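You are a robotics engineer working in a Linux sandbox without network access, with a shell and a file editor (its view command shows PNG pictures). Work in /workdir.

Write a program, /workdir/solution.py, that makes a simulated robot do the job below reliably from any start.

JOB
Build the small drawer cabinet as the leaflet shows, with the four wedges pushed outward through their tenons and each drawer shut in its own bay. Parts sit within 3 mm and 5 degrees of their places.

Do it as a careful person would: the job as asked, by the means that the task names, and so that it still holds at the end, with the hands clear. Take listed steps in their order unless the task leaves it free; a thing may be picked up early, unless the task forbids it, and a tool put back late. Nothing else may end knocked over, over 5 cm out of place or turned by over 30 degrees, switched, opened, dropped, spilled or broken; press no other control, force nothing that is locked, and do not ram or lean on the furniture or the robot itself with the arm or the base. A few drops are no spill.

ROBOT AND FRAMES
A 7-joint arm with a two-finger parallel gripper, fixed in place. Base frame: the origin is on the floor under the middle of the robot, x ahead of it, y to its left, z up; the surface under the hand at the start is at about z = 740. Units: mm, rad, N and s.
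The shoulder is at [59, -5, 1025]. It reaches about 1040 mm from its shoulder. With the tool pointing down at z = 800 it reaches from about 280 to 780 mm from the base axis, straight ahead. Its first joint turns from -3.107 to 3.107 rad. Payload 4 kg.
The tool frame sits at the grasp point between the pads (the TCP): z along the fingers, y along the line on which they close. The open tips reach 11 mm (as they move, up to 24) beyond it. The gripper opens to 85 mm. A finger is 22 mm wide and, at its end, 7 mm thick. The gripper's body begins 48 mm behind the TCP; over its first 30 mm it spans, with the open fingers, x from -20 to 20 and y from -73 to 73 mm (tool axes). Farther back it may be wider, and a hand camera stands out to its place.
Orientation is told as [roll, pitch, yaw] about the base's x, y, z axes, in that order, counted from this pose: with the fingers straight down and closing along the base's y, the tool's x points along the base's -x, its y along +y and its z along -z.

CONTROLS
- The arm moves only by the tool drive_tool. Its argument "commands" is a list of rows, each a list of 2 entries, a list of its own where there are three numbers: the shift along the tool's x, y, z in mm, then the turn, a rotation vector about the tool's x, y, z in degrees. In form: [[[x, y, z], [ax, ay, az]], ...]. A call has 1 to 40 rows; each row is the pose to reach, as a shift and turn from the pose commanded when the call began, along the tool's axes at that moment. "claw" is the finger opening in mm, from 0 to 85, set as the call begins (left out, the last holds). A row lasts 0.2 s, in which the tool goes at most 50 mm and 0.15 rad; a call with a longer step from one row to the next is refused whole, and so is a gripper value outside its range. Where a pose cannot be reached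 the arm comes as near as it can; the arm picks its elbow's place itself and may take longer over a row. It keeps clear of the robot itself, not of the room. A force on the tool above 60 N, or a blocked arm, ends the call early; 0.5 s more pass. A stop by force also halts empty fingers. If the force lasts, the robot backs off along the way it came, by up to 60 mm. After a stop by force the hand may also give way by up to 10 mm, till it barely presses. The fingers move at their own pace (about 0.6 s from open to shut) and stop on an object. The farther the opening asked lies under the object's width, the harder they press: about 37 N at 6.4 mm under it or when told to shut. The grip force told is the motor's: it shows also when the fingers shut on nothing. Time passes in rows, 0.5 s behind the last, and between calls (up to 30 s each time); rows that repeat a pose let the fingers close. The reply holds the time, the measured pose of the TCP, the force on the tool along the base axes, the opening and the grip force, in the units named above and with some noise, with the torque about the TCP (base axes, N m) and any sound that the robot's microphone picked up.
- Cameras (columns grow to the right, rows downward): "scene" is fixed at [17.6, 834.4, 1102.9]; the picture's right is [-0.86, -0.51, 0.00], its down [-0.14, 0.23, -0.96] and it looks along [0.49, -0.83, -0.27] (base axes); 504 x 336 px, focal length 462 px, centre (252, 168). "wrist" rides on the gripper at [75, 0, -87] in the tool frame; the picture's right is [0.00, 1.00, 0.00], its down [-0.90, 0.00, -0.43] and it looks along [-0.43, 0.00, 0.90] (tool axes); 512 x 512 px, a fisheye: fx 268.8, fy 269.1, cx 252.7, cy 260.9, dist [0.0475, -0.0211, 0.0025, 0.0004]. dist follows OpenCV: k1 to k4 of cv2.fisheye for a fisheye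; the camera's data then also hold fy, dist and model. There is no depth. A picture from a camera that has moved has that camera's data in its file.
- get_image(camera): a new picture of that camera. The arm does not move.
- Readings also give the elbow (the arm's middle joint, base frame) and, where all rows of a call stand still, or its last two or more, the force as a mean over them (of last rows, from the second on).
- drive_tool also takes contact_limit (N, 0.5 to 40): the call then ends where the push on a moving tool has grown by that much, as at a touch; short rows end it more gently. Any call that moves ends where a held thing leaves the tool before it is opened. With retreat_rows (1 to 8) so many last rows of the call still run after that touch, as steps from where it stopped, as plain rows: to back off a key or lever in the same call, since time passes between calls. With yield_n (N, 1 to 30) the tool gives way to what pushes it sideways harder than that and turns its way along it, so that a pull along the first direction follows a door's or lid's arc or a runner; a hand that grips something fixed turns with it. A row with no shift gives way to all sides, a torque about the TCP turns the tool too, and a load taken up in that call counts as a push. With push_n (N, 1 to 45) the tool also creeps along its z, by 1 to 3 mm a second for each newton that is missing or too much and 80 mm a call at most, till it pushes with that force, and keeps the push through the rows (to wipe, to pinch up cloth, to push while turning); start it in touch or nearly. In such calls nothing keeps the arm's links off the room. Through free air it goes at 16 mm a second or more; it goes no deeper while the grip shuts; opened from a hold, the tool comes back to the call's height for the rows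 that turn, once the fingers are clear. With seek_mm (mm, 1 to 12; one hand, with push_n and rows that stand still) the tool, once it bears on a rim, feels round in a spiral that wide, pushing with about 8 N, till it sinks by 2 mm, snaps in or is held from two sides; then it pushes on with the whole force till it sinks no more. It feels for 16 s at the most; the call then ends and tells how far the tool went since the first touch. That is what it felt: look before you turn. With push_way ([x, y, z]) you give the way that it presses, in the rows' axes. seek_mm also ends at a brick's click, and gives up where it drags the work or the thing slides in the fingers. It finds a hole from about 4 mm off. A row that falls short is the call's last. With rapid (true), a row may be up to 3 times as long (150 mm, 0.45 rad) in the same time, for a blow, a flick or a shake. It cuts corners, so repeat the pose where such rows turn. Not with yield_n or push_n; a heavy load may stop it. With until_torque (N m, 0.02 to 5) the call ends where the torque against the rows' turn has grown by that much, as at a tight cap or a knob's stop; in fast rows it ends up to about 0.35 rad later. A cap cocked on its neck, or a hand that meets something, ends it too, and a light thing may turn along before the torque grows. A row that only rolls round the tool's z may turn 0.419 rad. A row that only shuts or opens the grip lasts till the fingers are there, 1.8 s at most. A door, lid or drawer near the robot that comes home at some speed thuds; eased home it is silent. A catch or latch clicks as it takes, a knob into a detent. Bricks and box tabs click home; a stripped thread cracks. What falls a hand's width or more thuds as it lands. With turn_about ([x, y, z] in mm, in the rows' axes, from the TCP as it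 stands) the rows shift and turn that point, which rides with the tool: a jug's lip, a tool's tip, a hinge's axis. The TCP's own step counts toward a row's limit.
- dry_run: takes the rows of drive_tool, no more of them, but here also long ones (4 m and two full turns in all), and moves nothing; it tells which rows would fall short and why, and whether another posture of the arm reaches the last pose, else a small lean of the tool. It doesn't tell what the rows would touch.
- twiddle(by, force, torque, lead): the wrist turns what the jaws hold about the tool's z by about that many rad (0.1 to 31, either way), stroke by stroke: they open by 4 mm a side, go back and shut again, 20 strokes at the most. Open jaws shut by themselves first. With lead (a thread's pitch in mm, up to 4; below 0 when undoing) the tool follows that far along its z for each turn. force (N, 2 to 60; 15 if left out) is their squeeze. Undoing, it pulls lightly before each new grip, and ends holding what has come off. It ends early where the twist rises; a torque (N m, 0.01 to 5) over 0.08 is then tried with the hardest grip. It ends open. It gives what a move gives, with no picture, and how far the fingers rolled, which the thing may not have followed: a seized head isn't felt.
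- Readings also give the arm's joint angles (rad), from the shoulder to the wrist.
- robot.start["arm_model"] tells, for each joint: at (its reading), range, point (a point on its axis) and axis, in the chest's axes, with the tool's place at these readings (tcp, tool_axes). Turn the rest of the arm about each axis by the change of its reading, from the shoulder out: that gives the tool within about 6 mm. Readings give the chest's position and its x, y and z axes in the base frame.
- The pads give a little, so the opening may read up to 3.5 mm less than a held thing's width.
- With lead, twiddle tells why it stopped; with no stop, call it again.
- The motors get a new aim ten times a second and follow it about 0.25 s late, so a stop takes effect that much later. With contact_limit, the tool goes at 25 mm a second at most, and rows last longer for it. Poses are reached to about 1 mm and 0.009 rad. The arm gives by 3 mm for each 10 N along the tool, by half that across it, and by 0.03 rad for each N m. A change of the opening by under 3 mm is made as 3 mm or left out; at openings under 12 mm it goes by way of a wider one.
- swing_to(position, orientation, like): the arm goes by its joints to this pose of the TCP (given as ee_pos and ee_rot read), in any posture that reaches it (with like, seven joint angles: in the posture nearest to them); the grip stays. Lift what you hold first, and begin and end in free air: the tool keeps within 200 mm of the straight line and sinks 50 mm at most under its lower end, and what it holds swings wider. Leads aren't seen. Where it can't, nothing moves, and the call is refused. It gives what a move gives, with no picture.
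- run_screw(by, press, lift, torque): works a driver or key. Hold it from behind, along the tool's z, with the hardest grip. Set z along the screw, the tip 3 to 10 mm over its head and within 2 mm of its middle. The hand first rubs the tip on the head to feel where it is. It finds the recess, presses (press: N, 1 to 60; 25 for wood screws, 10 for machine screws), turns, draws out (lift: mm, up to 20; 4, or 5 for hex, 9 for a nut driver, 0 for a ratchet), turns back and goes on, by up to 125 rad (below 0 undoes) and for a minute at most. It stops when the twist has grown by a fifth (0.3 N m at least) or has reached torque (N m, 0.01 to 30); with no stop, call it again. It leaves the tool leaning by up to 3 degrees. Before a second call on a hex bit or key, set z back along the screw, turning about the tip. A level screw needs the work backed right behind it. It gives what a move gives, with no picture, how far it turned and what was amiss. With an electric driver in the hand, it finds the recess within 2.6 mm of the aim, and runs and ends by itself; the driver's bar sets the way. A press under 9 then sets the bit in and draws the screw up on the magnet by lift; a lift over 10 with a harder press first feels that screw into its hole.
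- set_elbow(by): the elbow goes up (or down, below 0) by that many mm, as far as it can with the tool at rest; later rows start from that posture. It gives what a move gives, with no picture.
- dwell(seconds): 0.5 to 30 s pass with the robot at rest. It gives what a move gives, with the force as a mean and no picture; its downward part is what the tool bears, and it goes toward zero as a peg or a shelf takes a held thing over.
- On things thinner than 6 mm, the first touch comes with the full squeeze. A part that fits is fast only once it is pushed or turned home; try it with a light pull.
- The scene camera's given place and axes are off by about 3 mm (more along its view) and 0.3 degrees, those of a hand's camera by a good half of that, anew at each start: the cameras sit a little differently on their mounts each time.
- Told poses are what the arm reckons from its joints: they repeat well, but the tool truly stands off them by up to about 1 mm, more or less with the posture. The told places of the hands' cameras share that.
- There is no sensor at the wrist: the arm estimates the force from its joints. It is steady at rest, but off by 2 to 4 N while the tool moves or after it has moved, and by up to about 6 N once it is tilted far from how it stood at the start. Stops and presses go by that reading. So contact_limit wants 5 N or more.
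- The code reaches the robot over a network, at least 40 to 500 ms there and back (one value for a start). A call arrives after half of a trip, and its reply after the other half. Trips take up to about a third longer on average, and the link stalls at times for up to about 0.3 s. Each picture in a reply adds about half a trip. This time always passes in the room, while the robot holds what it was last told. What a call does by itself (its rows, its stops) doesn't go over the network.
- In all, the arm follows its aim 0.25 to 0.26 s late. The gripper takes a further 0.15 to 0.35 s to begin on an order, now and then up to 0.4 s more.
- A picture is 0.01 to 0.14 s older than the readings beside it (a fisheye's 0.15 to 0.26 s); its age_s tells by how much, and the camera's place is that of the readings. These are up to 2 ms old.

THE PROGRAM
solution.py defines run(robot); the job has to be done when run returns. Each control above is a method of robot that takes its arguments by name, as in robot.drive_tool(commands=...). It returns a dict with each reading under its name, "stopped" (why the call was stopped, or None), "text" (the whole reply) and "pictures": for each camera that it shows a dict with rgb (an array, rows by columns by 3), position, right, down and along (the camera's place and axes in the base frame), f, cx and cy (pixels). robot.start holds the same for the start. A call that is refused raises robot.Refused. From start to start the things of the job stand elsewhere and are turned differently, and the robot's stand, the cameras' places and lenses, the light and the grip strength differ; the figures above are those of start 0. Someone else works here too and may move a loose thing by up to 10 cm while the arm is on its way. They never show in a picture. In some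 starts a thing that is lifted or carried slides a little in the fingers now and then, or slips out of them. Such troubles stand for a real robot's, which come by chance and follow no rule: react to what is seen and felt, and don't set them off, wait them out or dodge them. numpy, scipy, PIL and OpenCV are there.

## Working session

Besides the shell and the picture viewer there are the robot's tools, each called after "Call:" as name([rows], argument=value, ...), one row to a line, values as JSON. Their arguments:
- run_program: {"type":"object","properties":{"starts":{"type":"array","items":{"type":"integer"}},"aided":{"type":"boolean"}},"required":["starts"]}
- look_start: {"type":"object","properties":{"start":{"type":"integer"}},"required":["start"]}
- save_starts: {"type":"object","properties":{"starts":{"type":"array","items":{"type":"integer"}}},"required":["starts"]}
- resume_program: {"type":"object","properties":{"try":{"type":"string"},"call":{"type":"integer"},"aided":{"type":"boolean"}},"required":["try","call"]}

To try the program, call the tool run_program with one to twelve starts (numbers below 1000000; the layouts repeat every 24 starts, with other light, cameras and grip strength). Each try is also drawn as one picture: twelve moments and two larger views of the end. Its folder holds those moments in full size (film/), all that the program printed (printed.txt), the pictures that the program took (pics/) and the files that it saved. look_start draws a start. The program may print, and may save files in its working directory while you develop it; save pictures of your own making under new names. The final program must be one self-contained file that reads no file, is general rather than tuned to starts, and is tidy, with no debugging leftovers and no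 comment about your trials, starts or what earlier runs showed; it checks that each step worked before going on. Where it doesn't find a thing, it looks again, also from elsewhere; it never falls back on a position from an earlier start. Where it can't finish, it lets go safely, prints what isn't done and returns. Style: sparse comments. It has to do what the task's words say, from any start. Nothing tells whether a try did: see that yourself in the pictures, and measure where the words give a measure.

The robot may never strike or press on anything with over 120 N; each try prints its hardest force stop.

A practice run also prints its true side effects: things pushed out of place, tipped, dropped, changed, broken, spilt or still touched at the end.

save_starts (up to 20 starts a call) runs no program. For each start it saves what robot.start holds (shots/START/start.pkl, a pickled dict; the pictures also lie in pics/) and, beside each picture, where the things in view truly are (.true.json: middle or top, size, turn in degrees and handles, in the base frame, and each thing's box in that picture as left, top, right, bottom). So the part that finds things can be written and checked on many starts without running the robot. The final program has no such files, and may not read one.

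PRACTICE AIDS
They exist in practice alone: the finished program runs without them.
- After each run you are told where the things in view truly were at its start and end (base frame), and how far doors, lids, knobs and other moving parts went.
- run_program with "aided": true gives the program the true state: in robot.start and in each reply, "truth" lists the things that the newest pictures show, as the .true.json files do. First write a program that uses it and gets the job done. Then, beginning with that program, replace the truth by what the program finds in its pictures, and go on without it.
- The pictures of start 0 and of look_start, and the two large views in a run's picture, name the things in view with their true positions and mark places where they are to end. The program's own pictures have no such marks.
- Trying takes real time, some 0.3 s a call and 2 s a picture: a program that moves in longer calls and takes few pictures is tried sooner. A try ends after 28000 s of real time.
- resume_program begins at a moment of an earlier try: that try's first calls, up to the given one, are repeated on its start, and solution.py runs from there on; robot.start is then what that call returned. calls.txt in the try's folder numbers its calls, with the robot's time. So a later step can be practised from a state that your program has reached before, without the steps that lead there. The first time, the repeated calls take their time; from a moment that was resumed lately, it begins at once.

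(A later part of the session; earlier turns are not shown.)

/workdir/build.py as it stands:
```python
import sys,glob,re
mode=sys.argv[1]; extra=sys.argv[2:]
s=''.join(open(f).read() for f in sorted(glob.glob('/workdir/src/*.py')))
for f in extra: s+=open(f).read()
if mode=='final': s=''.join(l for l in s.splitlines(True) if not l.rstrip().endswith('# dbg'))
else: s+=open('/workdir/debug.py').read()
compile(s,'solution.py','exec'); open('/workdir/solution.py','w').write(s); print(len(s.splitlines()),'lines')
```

```bash
cd /workdir && ls && wc -l src/* && cat mk.sh && cat src/g_job*
```

```text
base0.py
base1.py
build.py
debug.py
dev.py
ed.py
ev.py
fin.py
leaf.py
lib0.py
mk.sh
mont.py
mv.py
nt.sh
pics
r
rs.sh
runs
shots
solution.py
src
start0
tab.py
tmp
tr.py
   378 src/a_geom.py
   205 src/b_see.py
   188 src/c_find.py
   307 src/d_arm.py
   374 src/e_plan.py
   442 src/f_hand.py
   395 src/g_job.py
  2289 total
#!/bin/bash
cd /workdir && python3 build.py dbg && sed -i "s/^LIMIT = 99/LIMIT = ${1:-99}/" solution.py


# ---------------------------------------------------------------- the job

# how far a part that was let go may lie from its seat: along and about its own axes
LEEWAY = {'divider': ((2, 6, 7), (7, 1.5, 1.5)), 'back': ((1.5, 1.5, 12), (1, 1, 0.5)),
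          'top': ((1.5, 1.5, 10), (4, 3, 0.5))}

Fitted = namedtuple('Fitted', 'thing grip turn')


class Builder(Worker):
    def __init__(self, robot):
        super().__init__(robot)
        self.done, self.fitted, self.seat, self.plan = 0, {}, SEATS[0], None
        self.site, self.view, self.sight, self.agrees = None, None, 0.0, True

    def seat_for(self, thing):
        return [seat for seat in (*SEATS, self.seat) if seat.kind == thing.kind][-1]

    def fetch(self, thing, site):
        """Lays a thing where it is in no one's way and can be taken to its seat, or a step nearer to that."""
        spot = self.layout.spot(thing, self.seat_for(thing), site)
        if not spot:
            raise Trouble(f'there is no way to move the {thing.kind} on')
        T, grip = spot
        note('fetch', thing.kind, pose(inv(self.layout.room) @ thing.T), pose(inv(self.layout.room) @ T), tool_state(thing.T @ grip.T), grip.width)  # dbg
        self.carry(thing, grip, T)

    def clear_away(self, things, site):
        for thing in things:
            self.inspect(thing)
            self.fetch(thing, site)

    def place_plinth(self):
        layout, plinth = self.layout, self.layout.cabinet
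        self.update()
        self.inspect(plinth)
        if not layout.fallen(plinth) and layout.site_price(plinth.T) < 14:
            return
        _, site, grip = layout.site()
        if grip is None:
            raise Trouble('there is no good place for the plinth')
        note('site', pose(inv(layout.room) @ site))  # dbg
        crowd = layout.crowd(moved_balls(site, plinth.shape.balls()), 9, plinth)
        if crowd:
            self.clear_away(crowd, site)
            self.inspect(plinth)
        self.carry(plinth, grip, site)
        self.inspect(plinth)
        if layout.fallen(plinth):
            raise Trouble('the plinth does not lie flat')

    def lay_out(self):
        """Fetches the loose parts that the cabinet would hem in later."""
        layout, site = self.layout, self.layout.cabinet.T
        self.update()
        for thing in [t for t in layout.things if not t.racked and t is not layout.cabinet]:
            seat = self.seat_for(thing)
            if seat is not self.seat and not layout.picks(thing, layout.later(thing, site, seat)):
                if layout.spot(thing, seat, site):
                    self.clear_away([thing], site)

    def choose(self, seat):
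        """The thing for a seat, looked at from near by, with the grip and the turn to put it in with."""
        layout, site = self.layout, self.layout.cabinet.T
        loose = [t for t in layout.things if not t.racked and t is not layout.cabinet]
        crowd = layout.crowd(layout.way_in(site, seat), 6, layout.cabinet) + [t for t in loose if layout.fallen(t)]
        queue = [t for t in crowd if t.kind == seat.kind] or layout.queue(seat.kind, site)
        thing = min(queue, key=lambda t: (layout.cheapest(t.T, site, seat, layout.solids(t)) == np.inf,
                                          not layout.picks(t, layout.solids(t))))
        self.clear_away([t for t in dict.fromkeys(crowd) if t is not thing], site)
        for _ in range(6):
            self.inspect(thing)
            plans = layout.plans(thing.T, site, seat, layout.solids(thing))
            if plans:
                return Fitted(thing, *plans[0][1:])
            T = thing.T if thing.racked else None
            if not thing.racked and layout.cheapest(None, site, seat, layout.solids(thing)) < np.inf:
                self.fetch(thing, site)
                continue
            blockers = [t for t in loose if t is not thing
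                        and layout.cheapest(T, site, seat, layout.solids(thing, t)) < np.inf]
            if not blockers and layout.cheapest(T, site, seat, layout.solids(thing, *loose)) < np.inf:
                blockers = sorted((t for t in loose if t is not thing),
                                  key=lambda t: np.linalg.norm(t.centre - (site @ seat.T if T is None else T)[:3, 3]))
            if blockers:
                self.clear_away(blockers[:1], site)
            else:
                self.fetch(thing, site)
        raise Trouble(f'the {seat.name} is out of reach')

    def see_cabinet(self, view):
        """Measures the cabinet in a close picture. Tells whether it is about where it was."""
        cabinet = self.layout.cabinet
        cover = self.layout.cover(cabinet)
        fit = Fit([view], cabinet.shape, cabinet.T, spread(0.9, 0.9, 0.3, 0, 0, 0.25), cover, (0, 0, 0), False)
        wide = Fit([view], cabinet.shape, cabinet.T, spread(13, 13, 0.3, 0, 0, 4), cover, (0, 0, 0))
        note('cabinet', round(fit.score, 2), round(wide.score, 2), fit.count, pose(inv(cabinet.T) @ fit.T)[[0, 1, 2, 5]], pose(inv(cabinet.T) @ wide.T)[[0, 1, 5]], versus(cabinet, fit.T))  # dbg
        if fit.count < 60:
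            return True
        near = np.less(apart(cabinet.T, wide.T), (3.5, 1.2)).all()
        if near and wide.count > 200 and wide.score > max(0.55, fit.score + 0.1):
            fit, cabinet.T = wide, level(wide.T, cabinet.T)
        if fit.score < max(0.3, 0.7 * wide.score):
            return False
        self.site = fit.T
        return True

    def overlook(self, thing, earlier=(), side=(0, -0.6, 0.8)):
        """Measures the cabinet from the front and above, looking at one of its parts."""
        cabinet = self.layout.cabinet
        view = self.watch(thing, 250, earlier, side=cabinet.T[:3, :3] @ side)
        cover = self.layout.cover(cabinet)
        fit = Fit([view], cabinet.shape, cabinet.T, spread(10, 10, 0, 0, 0, 3), cover, (0, 0, 0))
        note('overlook', round(fit.score, 2), fit.count, pose(inv(cabinet.T) @ fit.T)[[0, 1, 5]], versus(cabinet, fit.T))  # dbg
        if fit.score < (0.31 if np.less(apart(cabinet.T, fit.T), (2.5, 0.8)).all() else 0.4):
            starts = [cabinet.T @ frame((x, y, 0), yaw) for x, y, yaw in grid(*[span(-100, 100, 40)] * 2, (-14, 0, 14))]
            fit = max((Fit([view], cabinet.shape, T, spread(22, 22, 0, 0, 0, 8), cover, (0, 0, 0)) for T in starts),
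                      key=lambda fit: fit.score * (fit.count > 100))
            if fit.score < 0.4:
                raise Trouble('the cabinet is not where it was')
        cabinet.T = self.site = fit.T
        self.review(view, thing, self.held, cabinet)
        return view

    def measure(self):
        """Looks at the held part and the cabinet."""
        self.check_grip()
        self.view = self.arm.look()
        self.sight = self.see_held(self.view)
        self.agrees = self.see_cabinet(self.view)

    def tool_for(self, T):
        """The tool's pose with the held part at a pose in the plinth's frame."""
        return self.site @ T @ frame(yaw=self.plan.turn) @ inv(self.hold)

    def square_wedge(self, seat):
        """Lays the held wedge on the top and grips it afresh, so that it lies flat."""
        arm = self.arm
        low = self.tool_for(shifted(seat.T, seat.ready))
        arm.move(shifted(low, 12 * Z), 12)
        arm.drive(line(arm.aim, low, 3) + [low], contact_limit=7.0)
        self.check_grip()
        T = arm.tool @ self.hold
        arm.claw(release_opening(self.grip))
        T = level(T, self.site @ seat.T)
        arm.drive([T @ self.grip.T] * 2)
        arm.claw(0)
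        self.hold = self.gripped = shifted(inv(self.grip.T), (inv(arm.tool) @ T @ self.grip.T)[:3, 3] * (1, 0, 1))

    def push(self, seat, poses, step, limit):
        """Takes the held part through poses in the plinth's frame. Returns how far it stays short of the last."""
        arm = self.arm
        lean = (arm.tool - arm.aim)[:3, :3] @ self.hold[:3, 3]
        stops = [arm.aim] + [shifted(self.tool_for(T), -lean) for T in poses]
        rows = [T for A, B in zip(stops, stops[1:]) for T in line(A, B, step)]
        through = arm.drive(rows + rows[-1:], contact_limit=limit)
        self.measure()
        missing = (poses[-1] - inv(self.site) @ self.held.T)[:3, 3]
        note('pushed', through, 'F', arm.force, 'missing', missing, 'lean', lean, versus(self.held))  # dbg
        return missing @ seat.way

    def enter(self, seat, offset, trust):
        """One go at the seat, from where the part waits. Tells whether it went in."""
        arm, poses = self.arm, [shifted(T, offset) for T in entry_poses(seat)]
        self.measure()
        if not (self.agrees or trust):
            return False
        if seat.kind == 'wedge':
            self.square_wedge(seat)
        arm.move(self.tool_for(poses[0]), 14)
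        self.measure()
        if self.has_slid(self.view):
            note('SLID')  # dbg
            self.droop = 15.0
            raise Trouble(f'the {seat.name} has slid in the fingers')
        if not (self.agrees or trust):
            return False
        arm.move(self.tool_for(poses[0]), 8)
        note('ready', seat.name, pose(inv(self.tool_for(poses[0])) @ arm.tool), 'F', arm.force)  # dbg
        sight, trust = self.sight, trust or seat.way[2]
        if poses[1:]:
            short = self.push(seat, poses[1:], 2.0, 9.0)
            if seat.kind == 'back' and self.sight < 0.6 * sight:
                self.droop = 15.0
                raise Trouble('the back has turned in the fingers')
            if short > 3 or not (self.agrees or trust):
                return False
        short = self.push(seat, [shifted(seat.T, seat.free + 1.2 * seat.way)], 4.5 if poses[1:] else 2.0, 12.0)
        if seat.kind == 'divider' and short > 11:
            self.droop = short + 8
            raise Trouble(f'the {seat.name} hangs too low in the fingers')
        return short < (9 if seat.kind in EDGE_ON else 3) and (self.agrees or trust)

    def back_out(self, seat):
        """Draws the hand back along the way in, to where the part waits."""
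        arm, axes = self.arm, self.site[:3, :3]
        offset = (inv(self.site) @ arm.tool @ self.hold - seat.T)[:3, 3]
        depth = (offset - seat.ready) @ seat.way
        if depth > 0.5:
            arm.move(shifted(arm.aim, -axes @ seat.way * depth), 6)
        if np.linalg.norm(offset - seat.wait) > 6:
            arm.move(shifted(arm.aim, axes @ (seat.wait - seat.ready)), 14)

    def put_in(self, seat):
        """Tries the held part in its seat, a little to each side where it doesn't go in at once."""
        cabinet, across, trust = self.layout.cabinet, np.cross(seat.way, Y if seat.kind == 'wedge' else X), False
        for a, b in [(0, 0), (0, 0), (0, 0), (1, 1), (-1, -1), (1, -1), (-1, 1)][:3 if seat.kind in EDGE_ON else 7]:
            self.site = cabinet.T
            then = [self.tool_for(T) for T in (entry_poses(seat)[0], shifted(seat.T, seat.free + seat.way))]
            self.go(self.tool_for(shifted(seat.T, seat.wait)), then)
            try:
                if self.enter(seat, 0.9 * (a * across + b * np.cross(across, seat.way)), trust):
                    return self.release(seat)
            except Trouble:
                if self.gripping():
                    self.back_out(seat)
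                    self.arm.move(shifted(self.arm.aim, Z * self.droop), 12)
                raise
            note('MISS', self.agrees)  # dbg
            self.back_out(seat)
            if not (self.agrees and seat.way[2]):
                before = cabinet.T
                self.overlook(cabinet)
                trust = not self.agrees and apart(before, cabinet.T, seat.T[:3, 3])[0] < 2.5
        raise Trouble(f'the {seat.name} does not go in')

    def release(self, seat):
        ways = {'shelf': (0, -14, 44), 'back': (0, 0, 72), **dict.fromkeys(DRAWERS, (0, -40, 30))}
        way = ways.get(seat.kind, Z * max(self.grip.away[2], 45))
        self.fitted[seat.index], self.held.racked = self.plan, False
        self.let_go(self.site[:3, :3] @ way)

    def shut(self, thing, seat):
        """Pushes a drawer or a shelf home with the fingertips."""
        layout, arm = self.layout, self.arm
        site = layout.cabinet.T
        out = min(0.0, (inv(site) @ thing.T)[1, 3] - seat.T[1, 3])
        for grip in layout.pushers(site, seat, layout.solids(thing)):
            start, end = (site @ seat.T @ shifted(grip.T, Y * y) for y in (out - 24, 0.8))
            if self.reach(start, [end], grip.width):
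                note('shut', tool_state(grip.T), grip.width, out)  # dbg
                arm.drive(line(arm.aim, end, 4) + [end], contact_limit=14.0)
                arm.move(shifted(end, -35 * site[:3, 1]), 12)
                thing.T = site @ seat.T
                return
        raise Trouble(f'the {seat.name} cannot be pushed home')

    def is_seated(self, seat):
        """Looks whether a part sits in its place. One that two pictures show elsewhere gets that pose."""
        (thing, _, turn), views, along = self.fitted[seat.index], [], np.abs(seat.way @ seat.T[:3, :3])
        side = (-0.55 if seat.T[0, 3] > 0 else 0.55, -0.4, 0.75) if seat.kind == 'divider' else (0, -0.6, 0.8)
        shifts, turns = LEEWAY.get(seat.kind, (1.5 + 9 * along, (1, 1, 1)))
        for _ in range(2):
            views.append(self.overlook(thing, views, side))
            site, cover = self.layout.cabinet.T, self.layout.cover(thing)
            home = site @ seat.T @ frame(yaw=turn)
            fit = Fit(views[-1:], thing.shape, home, spread(1, 1, 1, 0.7, 0.7, 0.7), cover, coarse=False)
            loose = Fit(views[-1:], thing.shape, shifted(home, -5 * site[:3, :3] @ seat.way),
                        spread(*shifts, *turns), cover)
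            note('seated', seat.name, round(fit.score, 2), round(loose.score, 2), fit.count, pose(inv(home) @ fit.T), pose(inv(home) @ loose.T), versus(thing, home))  # dbg
            if fit.score > 0.33 and (loose.score < fit.score + 0.12 or np.less(apart(home, loose.T), 2.2).all()):
                thing.T = home
                return True
        if loose.score < 0.36:
            thing.lost = True
            raise Trouble(f'the {seat.name} has left its place')
        thing.T = loose.T
        return False

    def secure(self, seat):
        """Sees to it that a part which was put in sits in its place."""
        thing, grip, _ = self.plan = self.fitted[seat.index]
        for _ in range(4):
            out = apart(thing.T, self.layout.cabinet.T @ seat.T)[0]
            if out < 12 and self.is_seated(seat):
                return
            note('REDO' if out < 12 else 'open')  # dbg
            if seat.kind in PUSHED:
                self.shut(thing, seat)
            else:
                self.take(thing, grip._replace(opening=release_opening(grip)), squared=True)
                del self.fitted[seat.index]
                self.back_out(seat)
                self.put_in(seat)
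        raise Trouble(f'the {seat.name} does not sit in its place')

    def build(self, seat):
        layout, self.seat = self.layout, seat
        if seat.index not in self.fitted:
            self.lay_out()
            thing, grip, turn = self.plan = self.choose(seat)
            note('==', seat.name, tool_state(thing.T @ grip.T), grip.opening, turn)  # dbg
            self.take(thing, grip)
            self.lift()
            self.put_in(seat)
        self.secure(seat)
        layout.things.remove(self.plan.thing)
        self.done = len(self.fitted)
        layout.cabinet.shape = STAGES[self.done]

    def recheck(self, seat):
        """Looks again at a part that may have crept out since it was put in."""
        layout, (thing, _, turn) = self.layout, self.fitted[seat.index]
        thing.T = seat_pose(layout.cabinet.T, seat, turn, 0 * Z)
        layout.things.append(thing)
        layout.cabinet.shape = assembly(other for other in SEATS if other is not seat)
        self.insist(self.build, seat)

    def slots(self, thing):
        """The free places in the rack that a part fits in, and places on its way into the seat."""
        poses, seat = super().slots(thing), self.seat
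        if self.plan and self.plan.thing is thing:
            poses += [seat_pose(self.layout.cabinet.T, seat, self.plan.turn, -seat.way * depth)
                      for depth in span(0, -seat.ready @ seat.way - 4, 7)[:1 if seat.way[2] else None]]
        return poses

    def in_rack(self, thing, T):
        return lean_of(T) < 10 and any(apart(T, slot)[0] < 25 for slot in super().slots(thing))

    def put_back(self):
        """Gets the held part out of the hand, onto the table or into the rack."""
        thing, layout = self.held, self.layout
        thing.T = self.arm.tool @ self.hold
        spot = thing.kind in ('divider', 'wedge', *PUSHED) and layout.spot(thing, self.seat_for(thing), layout.cabinet.T, self.grip)
        if not (spot and self.set_down(spot[0])):
            self.set_down(thing.origin)
        thing.racked = self.in_rack(thing, thing.T)

    def recover(self):
        """After a step that failed: gets the hand empty, and finds out where things are."""
        if self.gripping():
            self.put_back()
        elif self.held:
            self.held.T, self.held.lost = self.arm.tool @ self.hold, True
            self.unwind()
            self.held = None
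        thing = self.plan and self.plan.thing
        if thing and thing.lost:
            self.inspect(thing)
            self.fitted.pop(self.seat.index, None)
            if thing.racked and not self.in_rack(thing, thing.T):
                self.fitted[self.seat.index], thing.racked = self.plan, False
        self.update()
        if self.layout.cabinet.shape is not SHAPES['plinth'] or not self.layout.fallen(self.layout.cabinet):
            self.overlook(self.layout.cabinet)

    def insist(self, step, *args):
        for attempt in range(8):
            try:
                if attempt and step != self.survey:
                    self.recover()
                return step(*args)
            except (Trouble, self.arm.robot.Refused) as trouble:
                note('TROUBLE', trouble, [l.split()[-1] for l in traceback.format_exc().splitlines() if l.startswith('  File')][1:])  # dbg
                reason = str(trouble)
        raise Failure(reason)

    def prepare(self):
        if resumed(self): return  # dbg
        self.calibrate()
        self.insist(self.survey)
        experiment(self)  # dbg
        self.insist(self.place_plinth)

    def work(self):
        self.prepare()
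        while self.done < len(SEATS):
            if checkpoint(self): return  # dbg
            self.insist(self.build, SEATS[self.done])
        if checkpoint(self): return  # dbg
        for seat in SEATS:
            if seat.kind in ('wedge', *PUSHED):
                self.recheck(seat)

    def withdraw(self):
        """Leaves nothing in the hand, and the hand clear of everything."""
        with contextlib.suppress(Trouble, self.arm.robot.Refused):
            if self.gripping():
                self.put_back()
        with contextlib.suppress(Trouble, self.arm.robot.Refused):
            if self.gripping():
                self.set_down(self.held.origin)
        self.unwind()


def run(robot):
    builder = Builder(robot)
    try:
        builder.work()
    except (Failure, Trouble, robot.Refused) as reason:
        note('FAILED', reason)  # dbg
        print(f'Stopped: {reason}. Not done:', ', '.join(seat.name for seat in SEATS[builder.done:]) or 'the last check')
    builder.withdraw()
```

```bash
cd /workdir && cat src/f_hand*
```

```text
# ---------------------------------------------------------------- looking and handling

CLOUD = Shape((-130, 130, -130, 130, 0, 60))


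class Worker:
    """Moves about, keeps the layout up to date, and takes and sets down things."""

    def __init__(self, robot):
        self.arm = Arm(robot)
        self.chain, self.layout = self.arm.chain, Layout(self.arm.chain)
        self.finder = self.held = self.grip = self.gripped = self.hold = self.feet = None
        self.droop = 0.0

    def planner(self, opening=None):
        gaps = {round(min(self.arm.gap, 85))} | ({round(opening)} if opening is not None else set())
        body = [gripper_balls(gap) for gap in gaps]
        if not self.held:
            return Planner(self.chain, self.layout.solids(), np.vstack(body), 45)
        for droop in {0, self.droop / 2, self.droop}:
            body.append(moved_balls(self.hold @ frame(-droop * self.grip.up), self.held.shape.balls()))
        return Planner(self.chain, self.layout.solids(self.held), np.vstack(body), 32, self.layout.hazard)

    def reach(self, T, then=(), opening=None, easy=False):
        """Goes to a pose if there is a way."""
        self.arm.raise_elbow()
        poses = self.planner(opening).route(self.arm.q, self.arm.aim, T, then, easy)
        if poses is None:
            return False
        arrived = self.arm.glide(poses, **({} if opening is None else {'claw': float(opening)}))
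        if self.arm.reply['stopped']:
            raise Trouble('the arm was stopped on its way')
        self.arm.settle()
        return arrived

    def unwind(self, goal=None):
        """Takes the hand high up, and the arm back to its usual posture, from where a goal is easy to reach."""
        def over(T, radius):
            azimuth, (heading, tilt) = np.clip(self.chain.polar(T[:3, 3])[1], -0.5, 0.9), tool_state(T)[3:]
            return tool_pose(*self.chain.place(radius, azimuth), 1190 if self.held else 1130, heading, tilt / 3)

        arm = self.arm
        for radius in (440, 520, 370):
            high, planner = over(arm.aim, radius), self.planner()
            poses = planner.route(arm.q, arm.aim, high) or planner.route(None, arm.aim, high)
            if poses and arm.glide(poses):
                usual = high if self.held else self.lookout(self.chain.polar(high[:3, 3])[1], radius, 1130, 0)
                with contextlib.suppress(arm.robot.Refused):
                    return arm.swing(usual if goal is None else over(goal, radius))

    def go(self, T, then=(), opening=None):
        if not self.reach(T, then, opening):
            note('no route', pose(T), self.arm.q)  # dbg
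            self.unwind(T)
            if not self.reach(T, then, opening):
                self.layout.barred.append(T)
                raise Trouble('the arm finds no way')

    def lookout(self, azimuth, radius, height, tilt):
        return tool_pose(*self.chain.place(radius, azimuth), height, azimuth, np.radians(tilt))

    def scan(self, xs, radius, height, tilt):
        """Pictures from above, in the directions of these places along the table."""
        views = []
        for x in xs:
            azimuth = min(1.25, self.chain.polar(apply(self.layout.room, (x, 0, 0)))[1])
            if self.reach(self.lookout(azimuth, radius, height, tilt), opening=0):
                views.append(self.arm.look())
        return views

    def outlooks(self, thing, distance, earlier, across, side):
        """Poses from where a thing shows well, the best first."""
        planner, cover = self.planner(), self.layout.cover(thing, self.held)
        points = apply(thing.T, grid(*np.linspace(thing.shape.lo + 3, thing.shape.hi - 3, 3).T))
        centre, azimuth, options = thing.centre, self.chain.polar(thing.centre)[1], []
        for turn, tilt, scale in itertools.product(range(-150, 181, 30), (-20, 0, 20, 40, 58), (1, 1.3, 1.7)):
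            T = tool_pose(0, 0, 0, azimuth + np.radians(turn), np.radians(tilt))
            T = shifted(T, centre - apply(T, (75 - 0.11 * distance * scale, 0, distance * scale - 87)))
            if self.chain.slack(T) < 8 or planner.clearance(T, 20) < 20:
                continue
            eye = (T @ self.arm.hand_eye)[:3, 3]
            shift, angle = apart(self.arm.aim, T)
            held = [(T @ self.hold, box) for box in self.held.shape.boxes] if self.held else []
            price = shift / 500 + angle / 150 + abs(turn) / 300 + abs(tilt) / 70 + 2 * scale + self.chain.strain(T)
            price += 6 * Boxes(cover + held).hide(eye, points).mean()
            price += sum(2.5 * np.exp(-(apart(view.tool, T)[1] / 60) ** 2) for view in earlier)
            if across is not None:
                price += 5 * max(0, 0.55 - abs(unit(eye - centre) @ across))
            if side is not None:
                price += 4 * np.arccos(unit(eye - centre) @ unit(side))
            options.append((price, T))
        return [T for _, T in sorted(options, key=lambda option: option[0])]

    def watch(self, thing, distance, earlier=(), across=None, side=None):
        """A picture of a thing from near by, taken otherwise than the earlier ones."""
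        for count in (5, 15):
            poses = self.outlooks(thing, distance, earlier, across, side)[:count]
            for easy, T in itertools.product((True, False), poses):
                if self.reach(T, opening=None if self.held or self.arm.gap < 32 else 0, easy=easy):
                    view = self.arm.look()
                    if self.held:
                        self.held.T = view.tool @ self.hold
                    return view
            note('no view')  # dbg
            self.unwind()
        raise Trouble(f'no view of the {thing.kind}')

    def calibrate(self):
        arm = self.arm
        arm.move(shifted(arm.aim, Z * max(0, 1090 - arm.aim[2, 3])), claw=85.0)
        arm.swing(self.lookout(np.radians(30), 400, 1120, 10))
        for azimuth in (50, 10, 70, None):
            if arm.calibrate(arm.look()):
                return
            if azimuth is None:
                raise Failure('the fingers do not show in the hand camera')
            self.go(self.lookout(np.radians(azimuth), 490, 1120, 12))

    def find_rack(self):
        arm, views = self.arm, []
        for azimuth in (30, 62, 5, 72, -25):
            self.go(self.lookout(np.radians(azimuth), 490, 1120, 12), opening=0)
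            views.append(arm.look())
            self.finder = Finder(views)
            found = views[1:] and self.finder.find(views, 'kit', (frame((0, 0, TABLE)), (-400, 1000, -800, 1000)), [], 8)
            if found:
                return views, frame((*found[0].T[:2, 3], TABLE), yaw_of(found[0].T))
        raise Trouble('the rack is nowhere to be seen')

    def collect(self, views, kinds):
        """Adds the things of these kinds that the views show, and returns the kinds that are still missing."""
        layout, missing = self.layout, []
        for kind in dict.fromkeys(kinds):
            need = kinds.count(kind)
            fits = self.finder.find(views, kind, (layout.room, (-280, 860, -240, 400)), layout.cover(), need + 2)
            layout.things += [Thing(kind, fit.T) for fit in fits[:need]]
            missing += [kind] * (need - len(fits))
        return missing

    def sweeps(self):
        """Pictures of the whole table, from one side after another."""
        views = []
        for xs, *stance in (((-120, 120, 330, 520), 660, 1050, 22), ((600, 350, 100, -150), 430, 1060, 5),
                            ((-200, 0, 220, 420, 640), 610, 1000, 45), ((680, 430, 200, -50), 590, 1010, 0)):
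            views = views[-5:] + self.scan(xs, *stance)
            yield views

    def hunt(self, views, kinds):
        for views in itertools.chain([views], self.sweeps()):
            kinds = self.collect(views, kinds)
            if not kinds:
                return
        raise Trouble('not found: ' + ', '.join(kinds))

    def survey(self):
        layout = self.layout
        views, room = self.find_rack()
        layout.furnish(room)
        layout.things = [Thing(kind, room @ T, racked=True) for kind, T in RACKED]
        layout.walls.append((room, (320, 860, 150, 470, 0, 270)))
        views += self.scan((-100, 130, 360, 600), 590, 1090, 14)
        self.hunt(views, ['plinth'])
        plinth = layout.cabinet = layout.things[-1]
        if not self.confirm(plinth):
            raise Trouble('the plinth does not show clearly')
        note('height', plinth.T[2, 3])  # dbg
        if abs(plinth.T[2, 3] - TABLE) < 2.5:
            plinth.T = level(plinth.T, room)
        self.finder.depth_doubt = 0.0
        layout.furnish(Fit(views, SHAPES['kit'], level(room, plinth.T), spread(5, 5, 0, 0, 0, 1), plinth.boxes()).T)
        layout.things = [Thing(kind, layout.room @ T, racked=True) for kind, T in RACKED] + [plinth]
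        self.hunt(views, ['top', 'shelf', 'shelf', *DRAWERS])
        layout.furniture += self.finder.leaflet(views, layout.room, layout.cover())
        self.hunt(views, ['wedge'] * 4)
        for wedge in layout.things[-4:]:
            wedge.unsure = True
        for thing in layout.things:  # dbg
            note(thing.kind, pose(inv(layout.room) @ thing.T), versus(thing))  # dbg

    def follow(self, thing, views, reach=6.0):
        """Measures a thing that should be about where it was. Tells whether it is."""
        size = np.linalg.norm((thing.shape.hi - thing.shape.lo)[:2])
        limits = sliding(thing.T, reach, self.finder.depth_doubt, min(8.0, 110 * reach / size))
        if thing.racked:
            limits = spread(2.5 * reach if thing.kind == 'back' else 2.5, 2.5, 0.3, 0.7, 0.7, 1.5)
        fit = Fit(views, thing.shape, thing.T, limits, self.layout.cover(thing), (0, 0, 0) if thing.racked else None)
        note('follow', thing.kind, round(fit.score, 2), fit.count, pose(inv(thing.T) @ fit.T), versus(thing, fit.T))  # dbg
        if fit.score > (0.33 if thing.racked or self.layout.fallen(thing) else 0.45) and fit.count > 20:
            thing.T = fit.T
            return True
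        return False

    def refind(self, thing, view):
        """Looks round the place where a loose thing was."""
        area = frame((*thing.T[:2, 3], self.layout.room[2, 3])), (-220, 220, -220, 220)
        fits = self.finder.find([view], thing.kind, area, self.layout.cover(thing))
        if fits:
            note('moved', thing.kind, pose(inv(thing.T) @ fits[0].T))  # dbg
            thing.T = fits[0].T
        return bool(fits)

    def review(self, view, *without):
        """Follows the loose things that a picture shows well."""
        for thing in self.layout.things:
            if thing.racked or thing in without or thing.shape is not SHAPES[thing.kind] or self.layout.fallen(thing):
                continue
            points = apply(thing.T, grid(*np.linspace(thing.shape.lo, thing.shape.hi, 4).T[:2], [thing.shape.hi[2] / 2]))
            if (np.linalg.norm(thing.centre - view.eye) < 330
                    and view.sees(points, Boxes(self.layout.cover(thing))).mean() > 0.9):
                thing.unsure = not self.follow(thing, [view], 4.0)
                if thing.unsure:
                    self.refind(thing, view)

    def confirm(self, thing):
        """Looks at an upright thing from near by. Tells whether its place and its front are sure."""
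        views = []
        for _ in range(3):
            across = {'wedge': thing.T[:3, 0], 'plinth': thing.T[:3, 1]}.get(thing.kind)
            view = self.watch(thing, max(150, 0.8 * thing.shape.size), views, across)
            views.append(view)
            if not self.follow(thing, [view]):
                if not thing.racked and (self.refind(thing, view) or self.refind(thing, self.watch(thing, 330, views))):
                    views = []
                elif len(views) > 1:
                    return False
                continue
            self.review(view, thing)
            if thing.kind not in MARKS and thing.kind != 'wedge':
                return True
            fit = self.finder.prove(views, thing.kind, thing.T, self.layout.cover(thing), 4.0)
            note('inspect', thing.kind, round(fit.score, 2), round(fit.lead, 2), versus(thing, fit.T))  # dbg
            if fit.score > 0.45 and fit.lead > 0.07:
                thing.T = fit.T
                return True
        return False

    def inspect(self, thing):
        """Makes sure where a thing lies, and looks for it if it is not where it was."""
        if not thing.lost and not self.layout.fallen(thing) and not self.confirm(thing):
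            note('TROUBLE (gone)', thing.kind)  # dbg
            thing.lost = not self.seek(thing, upright=True)
        if thing.lost and not self.seek(thing):
            raise Failure(f'the {thing.kind} is nowhere to be seen')
        thing.unsure = thing.lost = False

    def update(self):
        """Looks at the things that are in doubt."""
        for _ in self.layout.things:
            for thing in sorted((t for t in self.layout.things if t.unsure or t.lost), key=lambda t: not t.lost)[:1]:
                self.inspect(thing)

    def slots(self, thing):
        """The free places in the rack that a part fits in."""
        poses = [self.layout.room @ T for kind, T in RACKED if kind == thing.kind]
        return [T for T in poses if all(apart(T, other.T)[0] > 9 for other in self.layout.things if other is not thing)]

    def locate(self, thing, views, point, reach, tries, upright, passed=()):
        layout, count = self.layout, 1 if upright else None
        slots = [T for T in self.slots(thing) if np.linalg.norm((T[:3, 3] - point)[:2]) < reach]
        places = itertools.product(layout.surfaces(thing, point, reach)[:count], RESTS[thing.kind][:count])
        return self.finder.locate(views, thing.kind, places, layout.cover(thing) + list(passed), layout.solids(thing),
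                                  slots, 0 if upright else tries)

    def examine(self, thing, upright):
        """Measures a part from two or more sides. Tells whether it is there."""
        size, views = thing.shape.size, []
        axes = [thing.T[:3, k] for k in np.argsort(thing.shape.hi - thing.shape.lo) if abs(thing.T[2, k]) < 0.7]
        for side in (axes[0], -axes[0], axes[-1], -axes[-1]):
            views.append(self.watch(thing, max(150, 0.9 * size), views, side=Z + 0.6 * side))
            if len(views) > 1:
                fits = self.locate(thing, views, thing.centre, size / 2 + 45, 40, upright)
                note('examine', [(round(float(f.merit), 2), round(float(f.score), 2), round(float(f.colour), 1), pose(f.T).round().tolist()) for f in fits[:2]], fits and versus(thing, fits[0].T))  # dbg
                if not fits or fits[0].merit < 0.45:
                    return False
                best, thing.T = fits[0], fits[0].T
                rival = max((fit.merit for fit in fits if apart(fit.T, best.T)[1] > 45
                             and (thing.kind != 'divider' or lean_of(fit.T, best.T[2, :3]) > 45)), default=0)
                if best.score > 0.5 and best.merit > rival + 0.08:
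                    break
        thing.racked = best.ground is None and lean_of(best.T) < 10
        return best.score > 0.4

    def seek(self, thing, upright=False):
        """Looks for a part, first near where it was. Unless upright, it may lie anyhow and on top of other things."""
        layout, passed, was = self.layout, [], thing.T
        last = frame((*thing.centre[:2], layout.room[2, 3]))

        def nearby():
            views = []
            for _ in range(2 if upright else 3):
                views.append(self.watch(thing, 300, views, side=None if views else Z))
                yield views

        thing.T, thing.shape, thing.racked = last, CLOUD, False
        try:
            for views, reach in itertools.chain(((v, 240) for v in nearby()), ((v, 1200) for v in self.sweeps())):
                thing.shape = SHAPES[thing.kind]
                for fit in self.locate(thing, views, last[:3, 3], reach, 10, upright, passed)[:1]:
                    thing.T = fit.T
                    if fit.merit > 0.42:
                        if self.examine(thing, upright):
                            was = thing.T
                            return True
                        passed += [(fit.T, box) for box in thing.shape.boxes]
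                thing.T, thing.shape = last, CLOUD
        finally:
            thing.T, thing.shape = was, SHAPES[thing.kind]
        return False

    def take(self, thing, grip, squared=False):
        """Grips a thing. With squared, the fingers stand as if it were level."""
        def poses():
            T = level(thing.T, thing.T) if squared else thing.T
            return T, hand_at(T, grip, grip.away), T @ grip.T

        arm, (planned, above, G) = self.arm, poses()
        self.go(above, [G], grip.opening)
        view = arm.look()
        there = self.follow(thing, [view], 4.0)
        if not there or apart(planned, thing.T)[0] > 5:
            thing.lost = not there and self.layout.fallen(thing)
            raise Trouble(f'the {thing.kind} has moved')
        self.review(view, thing)
        if any(other.unsure for other in self.layout.things):
            raise Trouble('something has been moved')
        T, above, G = poses()
        if self.layout.pick_price(T, grip, self.layout.solids(thing), -0.5) == np.inf:
            raise Trouble(f'something is in the way of the {thing.kind}')
        if arm.drive([above] + line(above, G, 5) + [G], contact_limit=12.0):
            reached = arm.tool
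            arm.claw(0)
            note('gripped', thing.kind, 'gap', arm.gap, 'off', pose(inv(G) @ reached), 'F', arm.force)  # dbg
            if abs(arm.gap - grip.width) < 3:
                self.held, self.grip, self.droop = thing, grip, 0.0
                if not squared:
                    thing.origin = thing.T
                self.hold = self.gripped = shifted(inv(grip.T), (inv(reached) @ G)[:3, 3] * (1, 0, 1))
                self.feet = self.see_feet(arm.look()) if thing.kind == 'back' else {}
                return
        arm.claw(grip.opening)
        arm.move(above)
        thing.lost = True
        raise Trouble(f'the {thing.kind} could not be gripped')

    def lift(self):
        arm = self.arm
        height = next((h for h in (60, 40) if self.chain.slack(shifted(arm.aim, Z * h)) > 10), 25)
        low, high = shifted(arm.aim, Z * 20), shifted(arm.aim, Z * height)
        arm.glide(line(arm.aim, low, 7) + line(low, high, 15))
        self.check_grip()
        if self.held.kind == 'back' and self.see_held(arm.look()) < 0.3:
            self.droop = 15.0
            raise Trouble('the back has slid in the fingers')

    def gripping(self):
        return self.held is not None and abs(self.arm.gap - self.grip.width) < 3

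    def check_grip(self):
        if not self.gripping():
            raise Trouble(f'the {self.held.kind} has slipped out')

    def see_feet(self, view):
        """For each lower corner of the held back that shows: how much of an edge there is, by offset."""
        cover = self.layout.cover(self.held) + gripper_boxes(view.tool, view.gap)
        found = [Edges(view.of_hand(), foot, view.tool @ self.gripped, cover, 16) for foot in FEET]
        return {k: gaussian_filter1d(e.peaks()[0].mean(0), 1.5) for k, e in enumerate(found) if e.count > 3}

    def has_slid(self, view):
        """Whether a corner of the held back shows elsewhere than when it was gripped."""
        feet = self.see_feet(view)
        for k in feet.keys() & self.feet.keys():
            offsets = np.linspace(-16, 16, len(feet[k]))
            alike = np.correlate(feet[k], self.feet[k] * np.exp(-0.5 * (offsets / 6) ** 2), 'same')
            note('foot', k, offsets[alike.argmax()], (alike[np.abs(offsets) <= 1].max() * 100).round(1), (alike.max() * 100).round(1), offsets[self.feet[k].argmax()], self.feet[k].max().round(2), offsets[feet[k].argmax()], feet[k].max().round(2))  # dbg
            if alike[np.abs(offsets) <= 1].max() < 0.25 * alike.max():
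                return True
        return False

    def see_held(self, view, reach=9.0):
        """Measures how the held thing lies in the fingers, which leave it free only in the plane of the pads."""
        self.check_grip()
        thing, closing = self.held, np.abs(self.grip.T[:3, 1]).round()
        T, pivot = view.tool @ self.gripped, inv(self.gripped)[:3, 3]
        cover = self.layout.cover(thing) + gripper_boxes(view.tool, view.gap)

        def fitted(shifts, turn, coarse):
            limits = spread(*np.where(closing, 0.6, shifts), *np.where(closing, turn, 0.25))
            return Fit([view.of_hand()], thing.shape, T, limits, cover, pivot, coarse)

        edge_on = thing.kind in EDGE_ON and self.grip.width < 10
        if edge_on or thing.kind == 'wedge':
            fit, wide = fitted((1.2, 1.2, 0), 0, False), fitted((0, reach, 0), 0, thing.kind == 'wedge')
        else:
            fit, wide = fitted(1.2, 0.8, False), fitted(reach, 9, True)
        note('held', thing.kind, round(fit.score, 2), round(wide.score, 2), fit.count, pose(inv(T) @ fit.T), pose(inv(T) @ wide.T), versus(thing, fit.T), 'nominal', versus(thing, T))  # dbg
        if not edge_on and wide.score > fit.score + 0.05:
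            fit, self.gripped = wide, inv(view.tool) @ wide.T
        thing.T = fit.T if fit.score > 0.25 else T
        self.hold = inv(view.tool) @ thing.T
        return fit.score

    def let_go(self, way):
        arm, thing = self.arm, self.held
        thing.T, self.held = arm.tool @ self.hold, None
        arm.claw(release_opening(self.grip))
        arm.glide(line(arm.aim, shifted(arm.aim, way * 0.3), 8) + line(shifted(arm.aim, way * 0.3), shifted(arm.aim, way), 20))

    def set_down(self, T):
        """Sets the held thing down, unless it meets something on the way there. Tells whether it did."""
        arm, thing, rolled = self.arm, self.held, self.grip.up[2] < 0.5
        height = (80 if thing.kind == 'back' else 45) + self.droop
        self.go(shifted(T, Z * height) @ inv(self.hold), [T @ inv(self.hold)])
        self.check_grip()
        view = arm.look()
        if not rolled:
            self.see_held(view)
        thing.T = view.tool @ self.hold
        self.review(view, thing)
        high, low = arm.aim, shifted(T, -Z * 0.7) @ inv(self.hold)
        arm.move(shifted(low, Z * (height - 20)), 15)
        arm.drive(line(arm.aim, low, 4) + [low], contact_limit=12.0)
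        self.check_grip()
        early = (arm.tool - low)[2, 3] > (8 if thing.kind in EDGE_ON else 5) + self.droop
        if early and apart(T, thing.origin)[0] > 1:
            note('TROUBLE (early)', arm.tool[2, 3] - low[2, 3])  # dbg
            arm.move(high, 12)
            for other in self.layout.crowd(moved_balls(T, thing.shape.balls()), 110, thing, self.layout.cabinet):
                other.unsure = True
            return False
        self.let_go((hand_at(T, self.grip, self.grip.away) - T @ self.grip.T)[:3, 3])
        thing.T, thing.lost = T, rolled or early or self.droop > 0
        return True

    def carry(self, thing, grip, T):
        self.take(thing, grip)
        self.lift()
        if not self.set_down(T):
            self.set_down(thing.origin)
            raise Trouble(f'something lies where the {thing.kind} was to go')
        thing.racked = False
```

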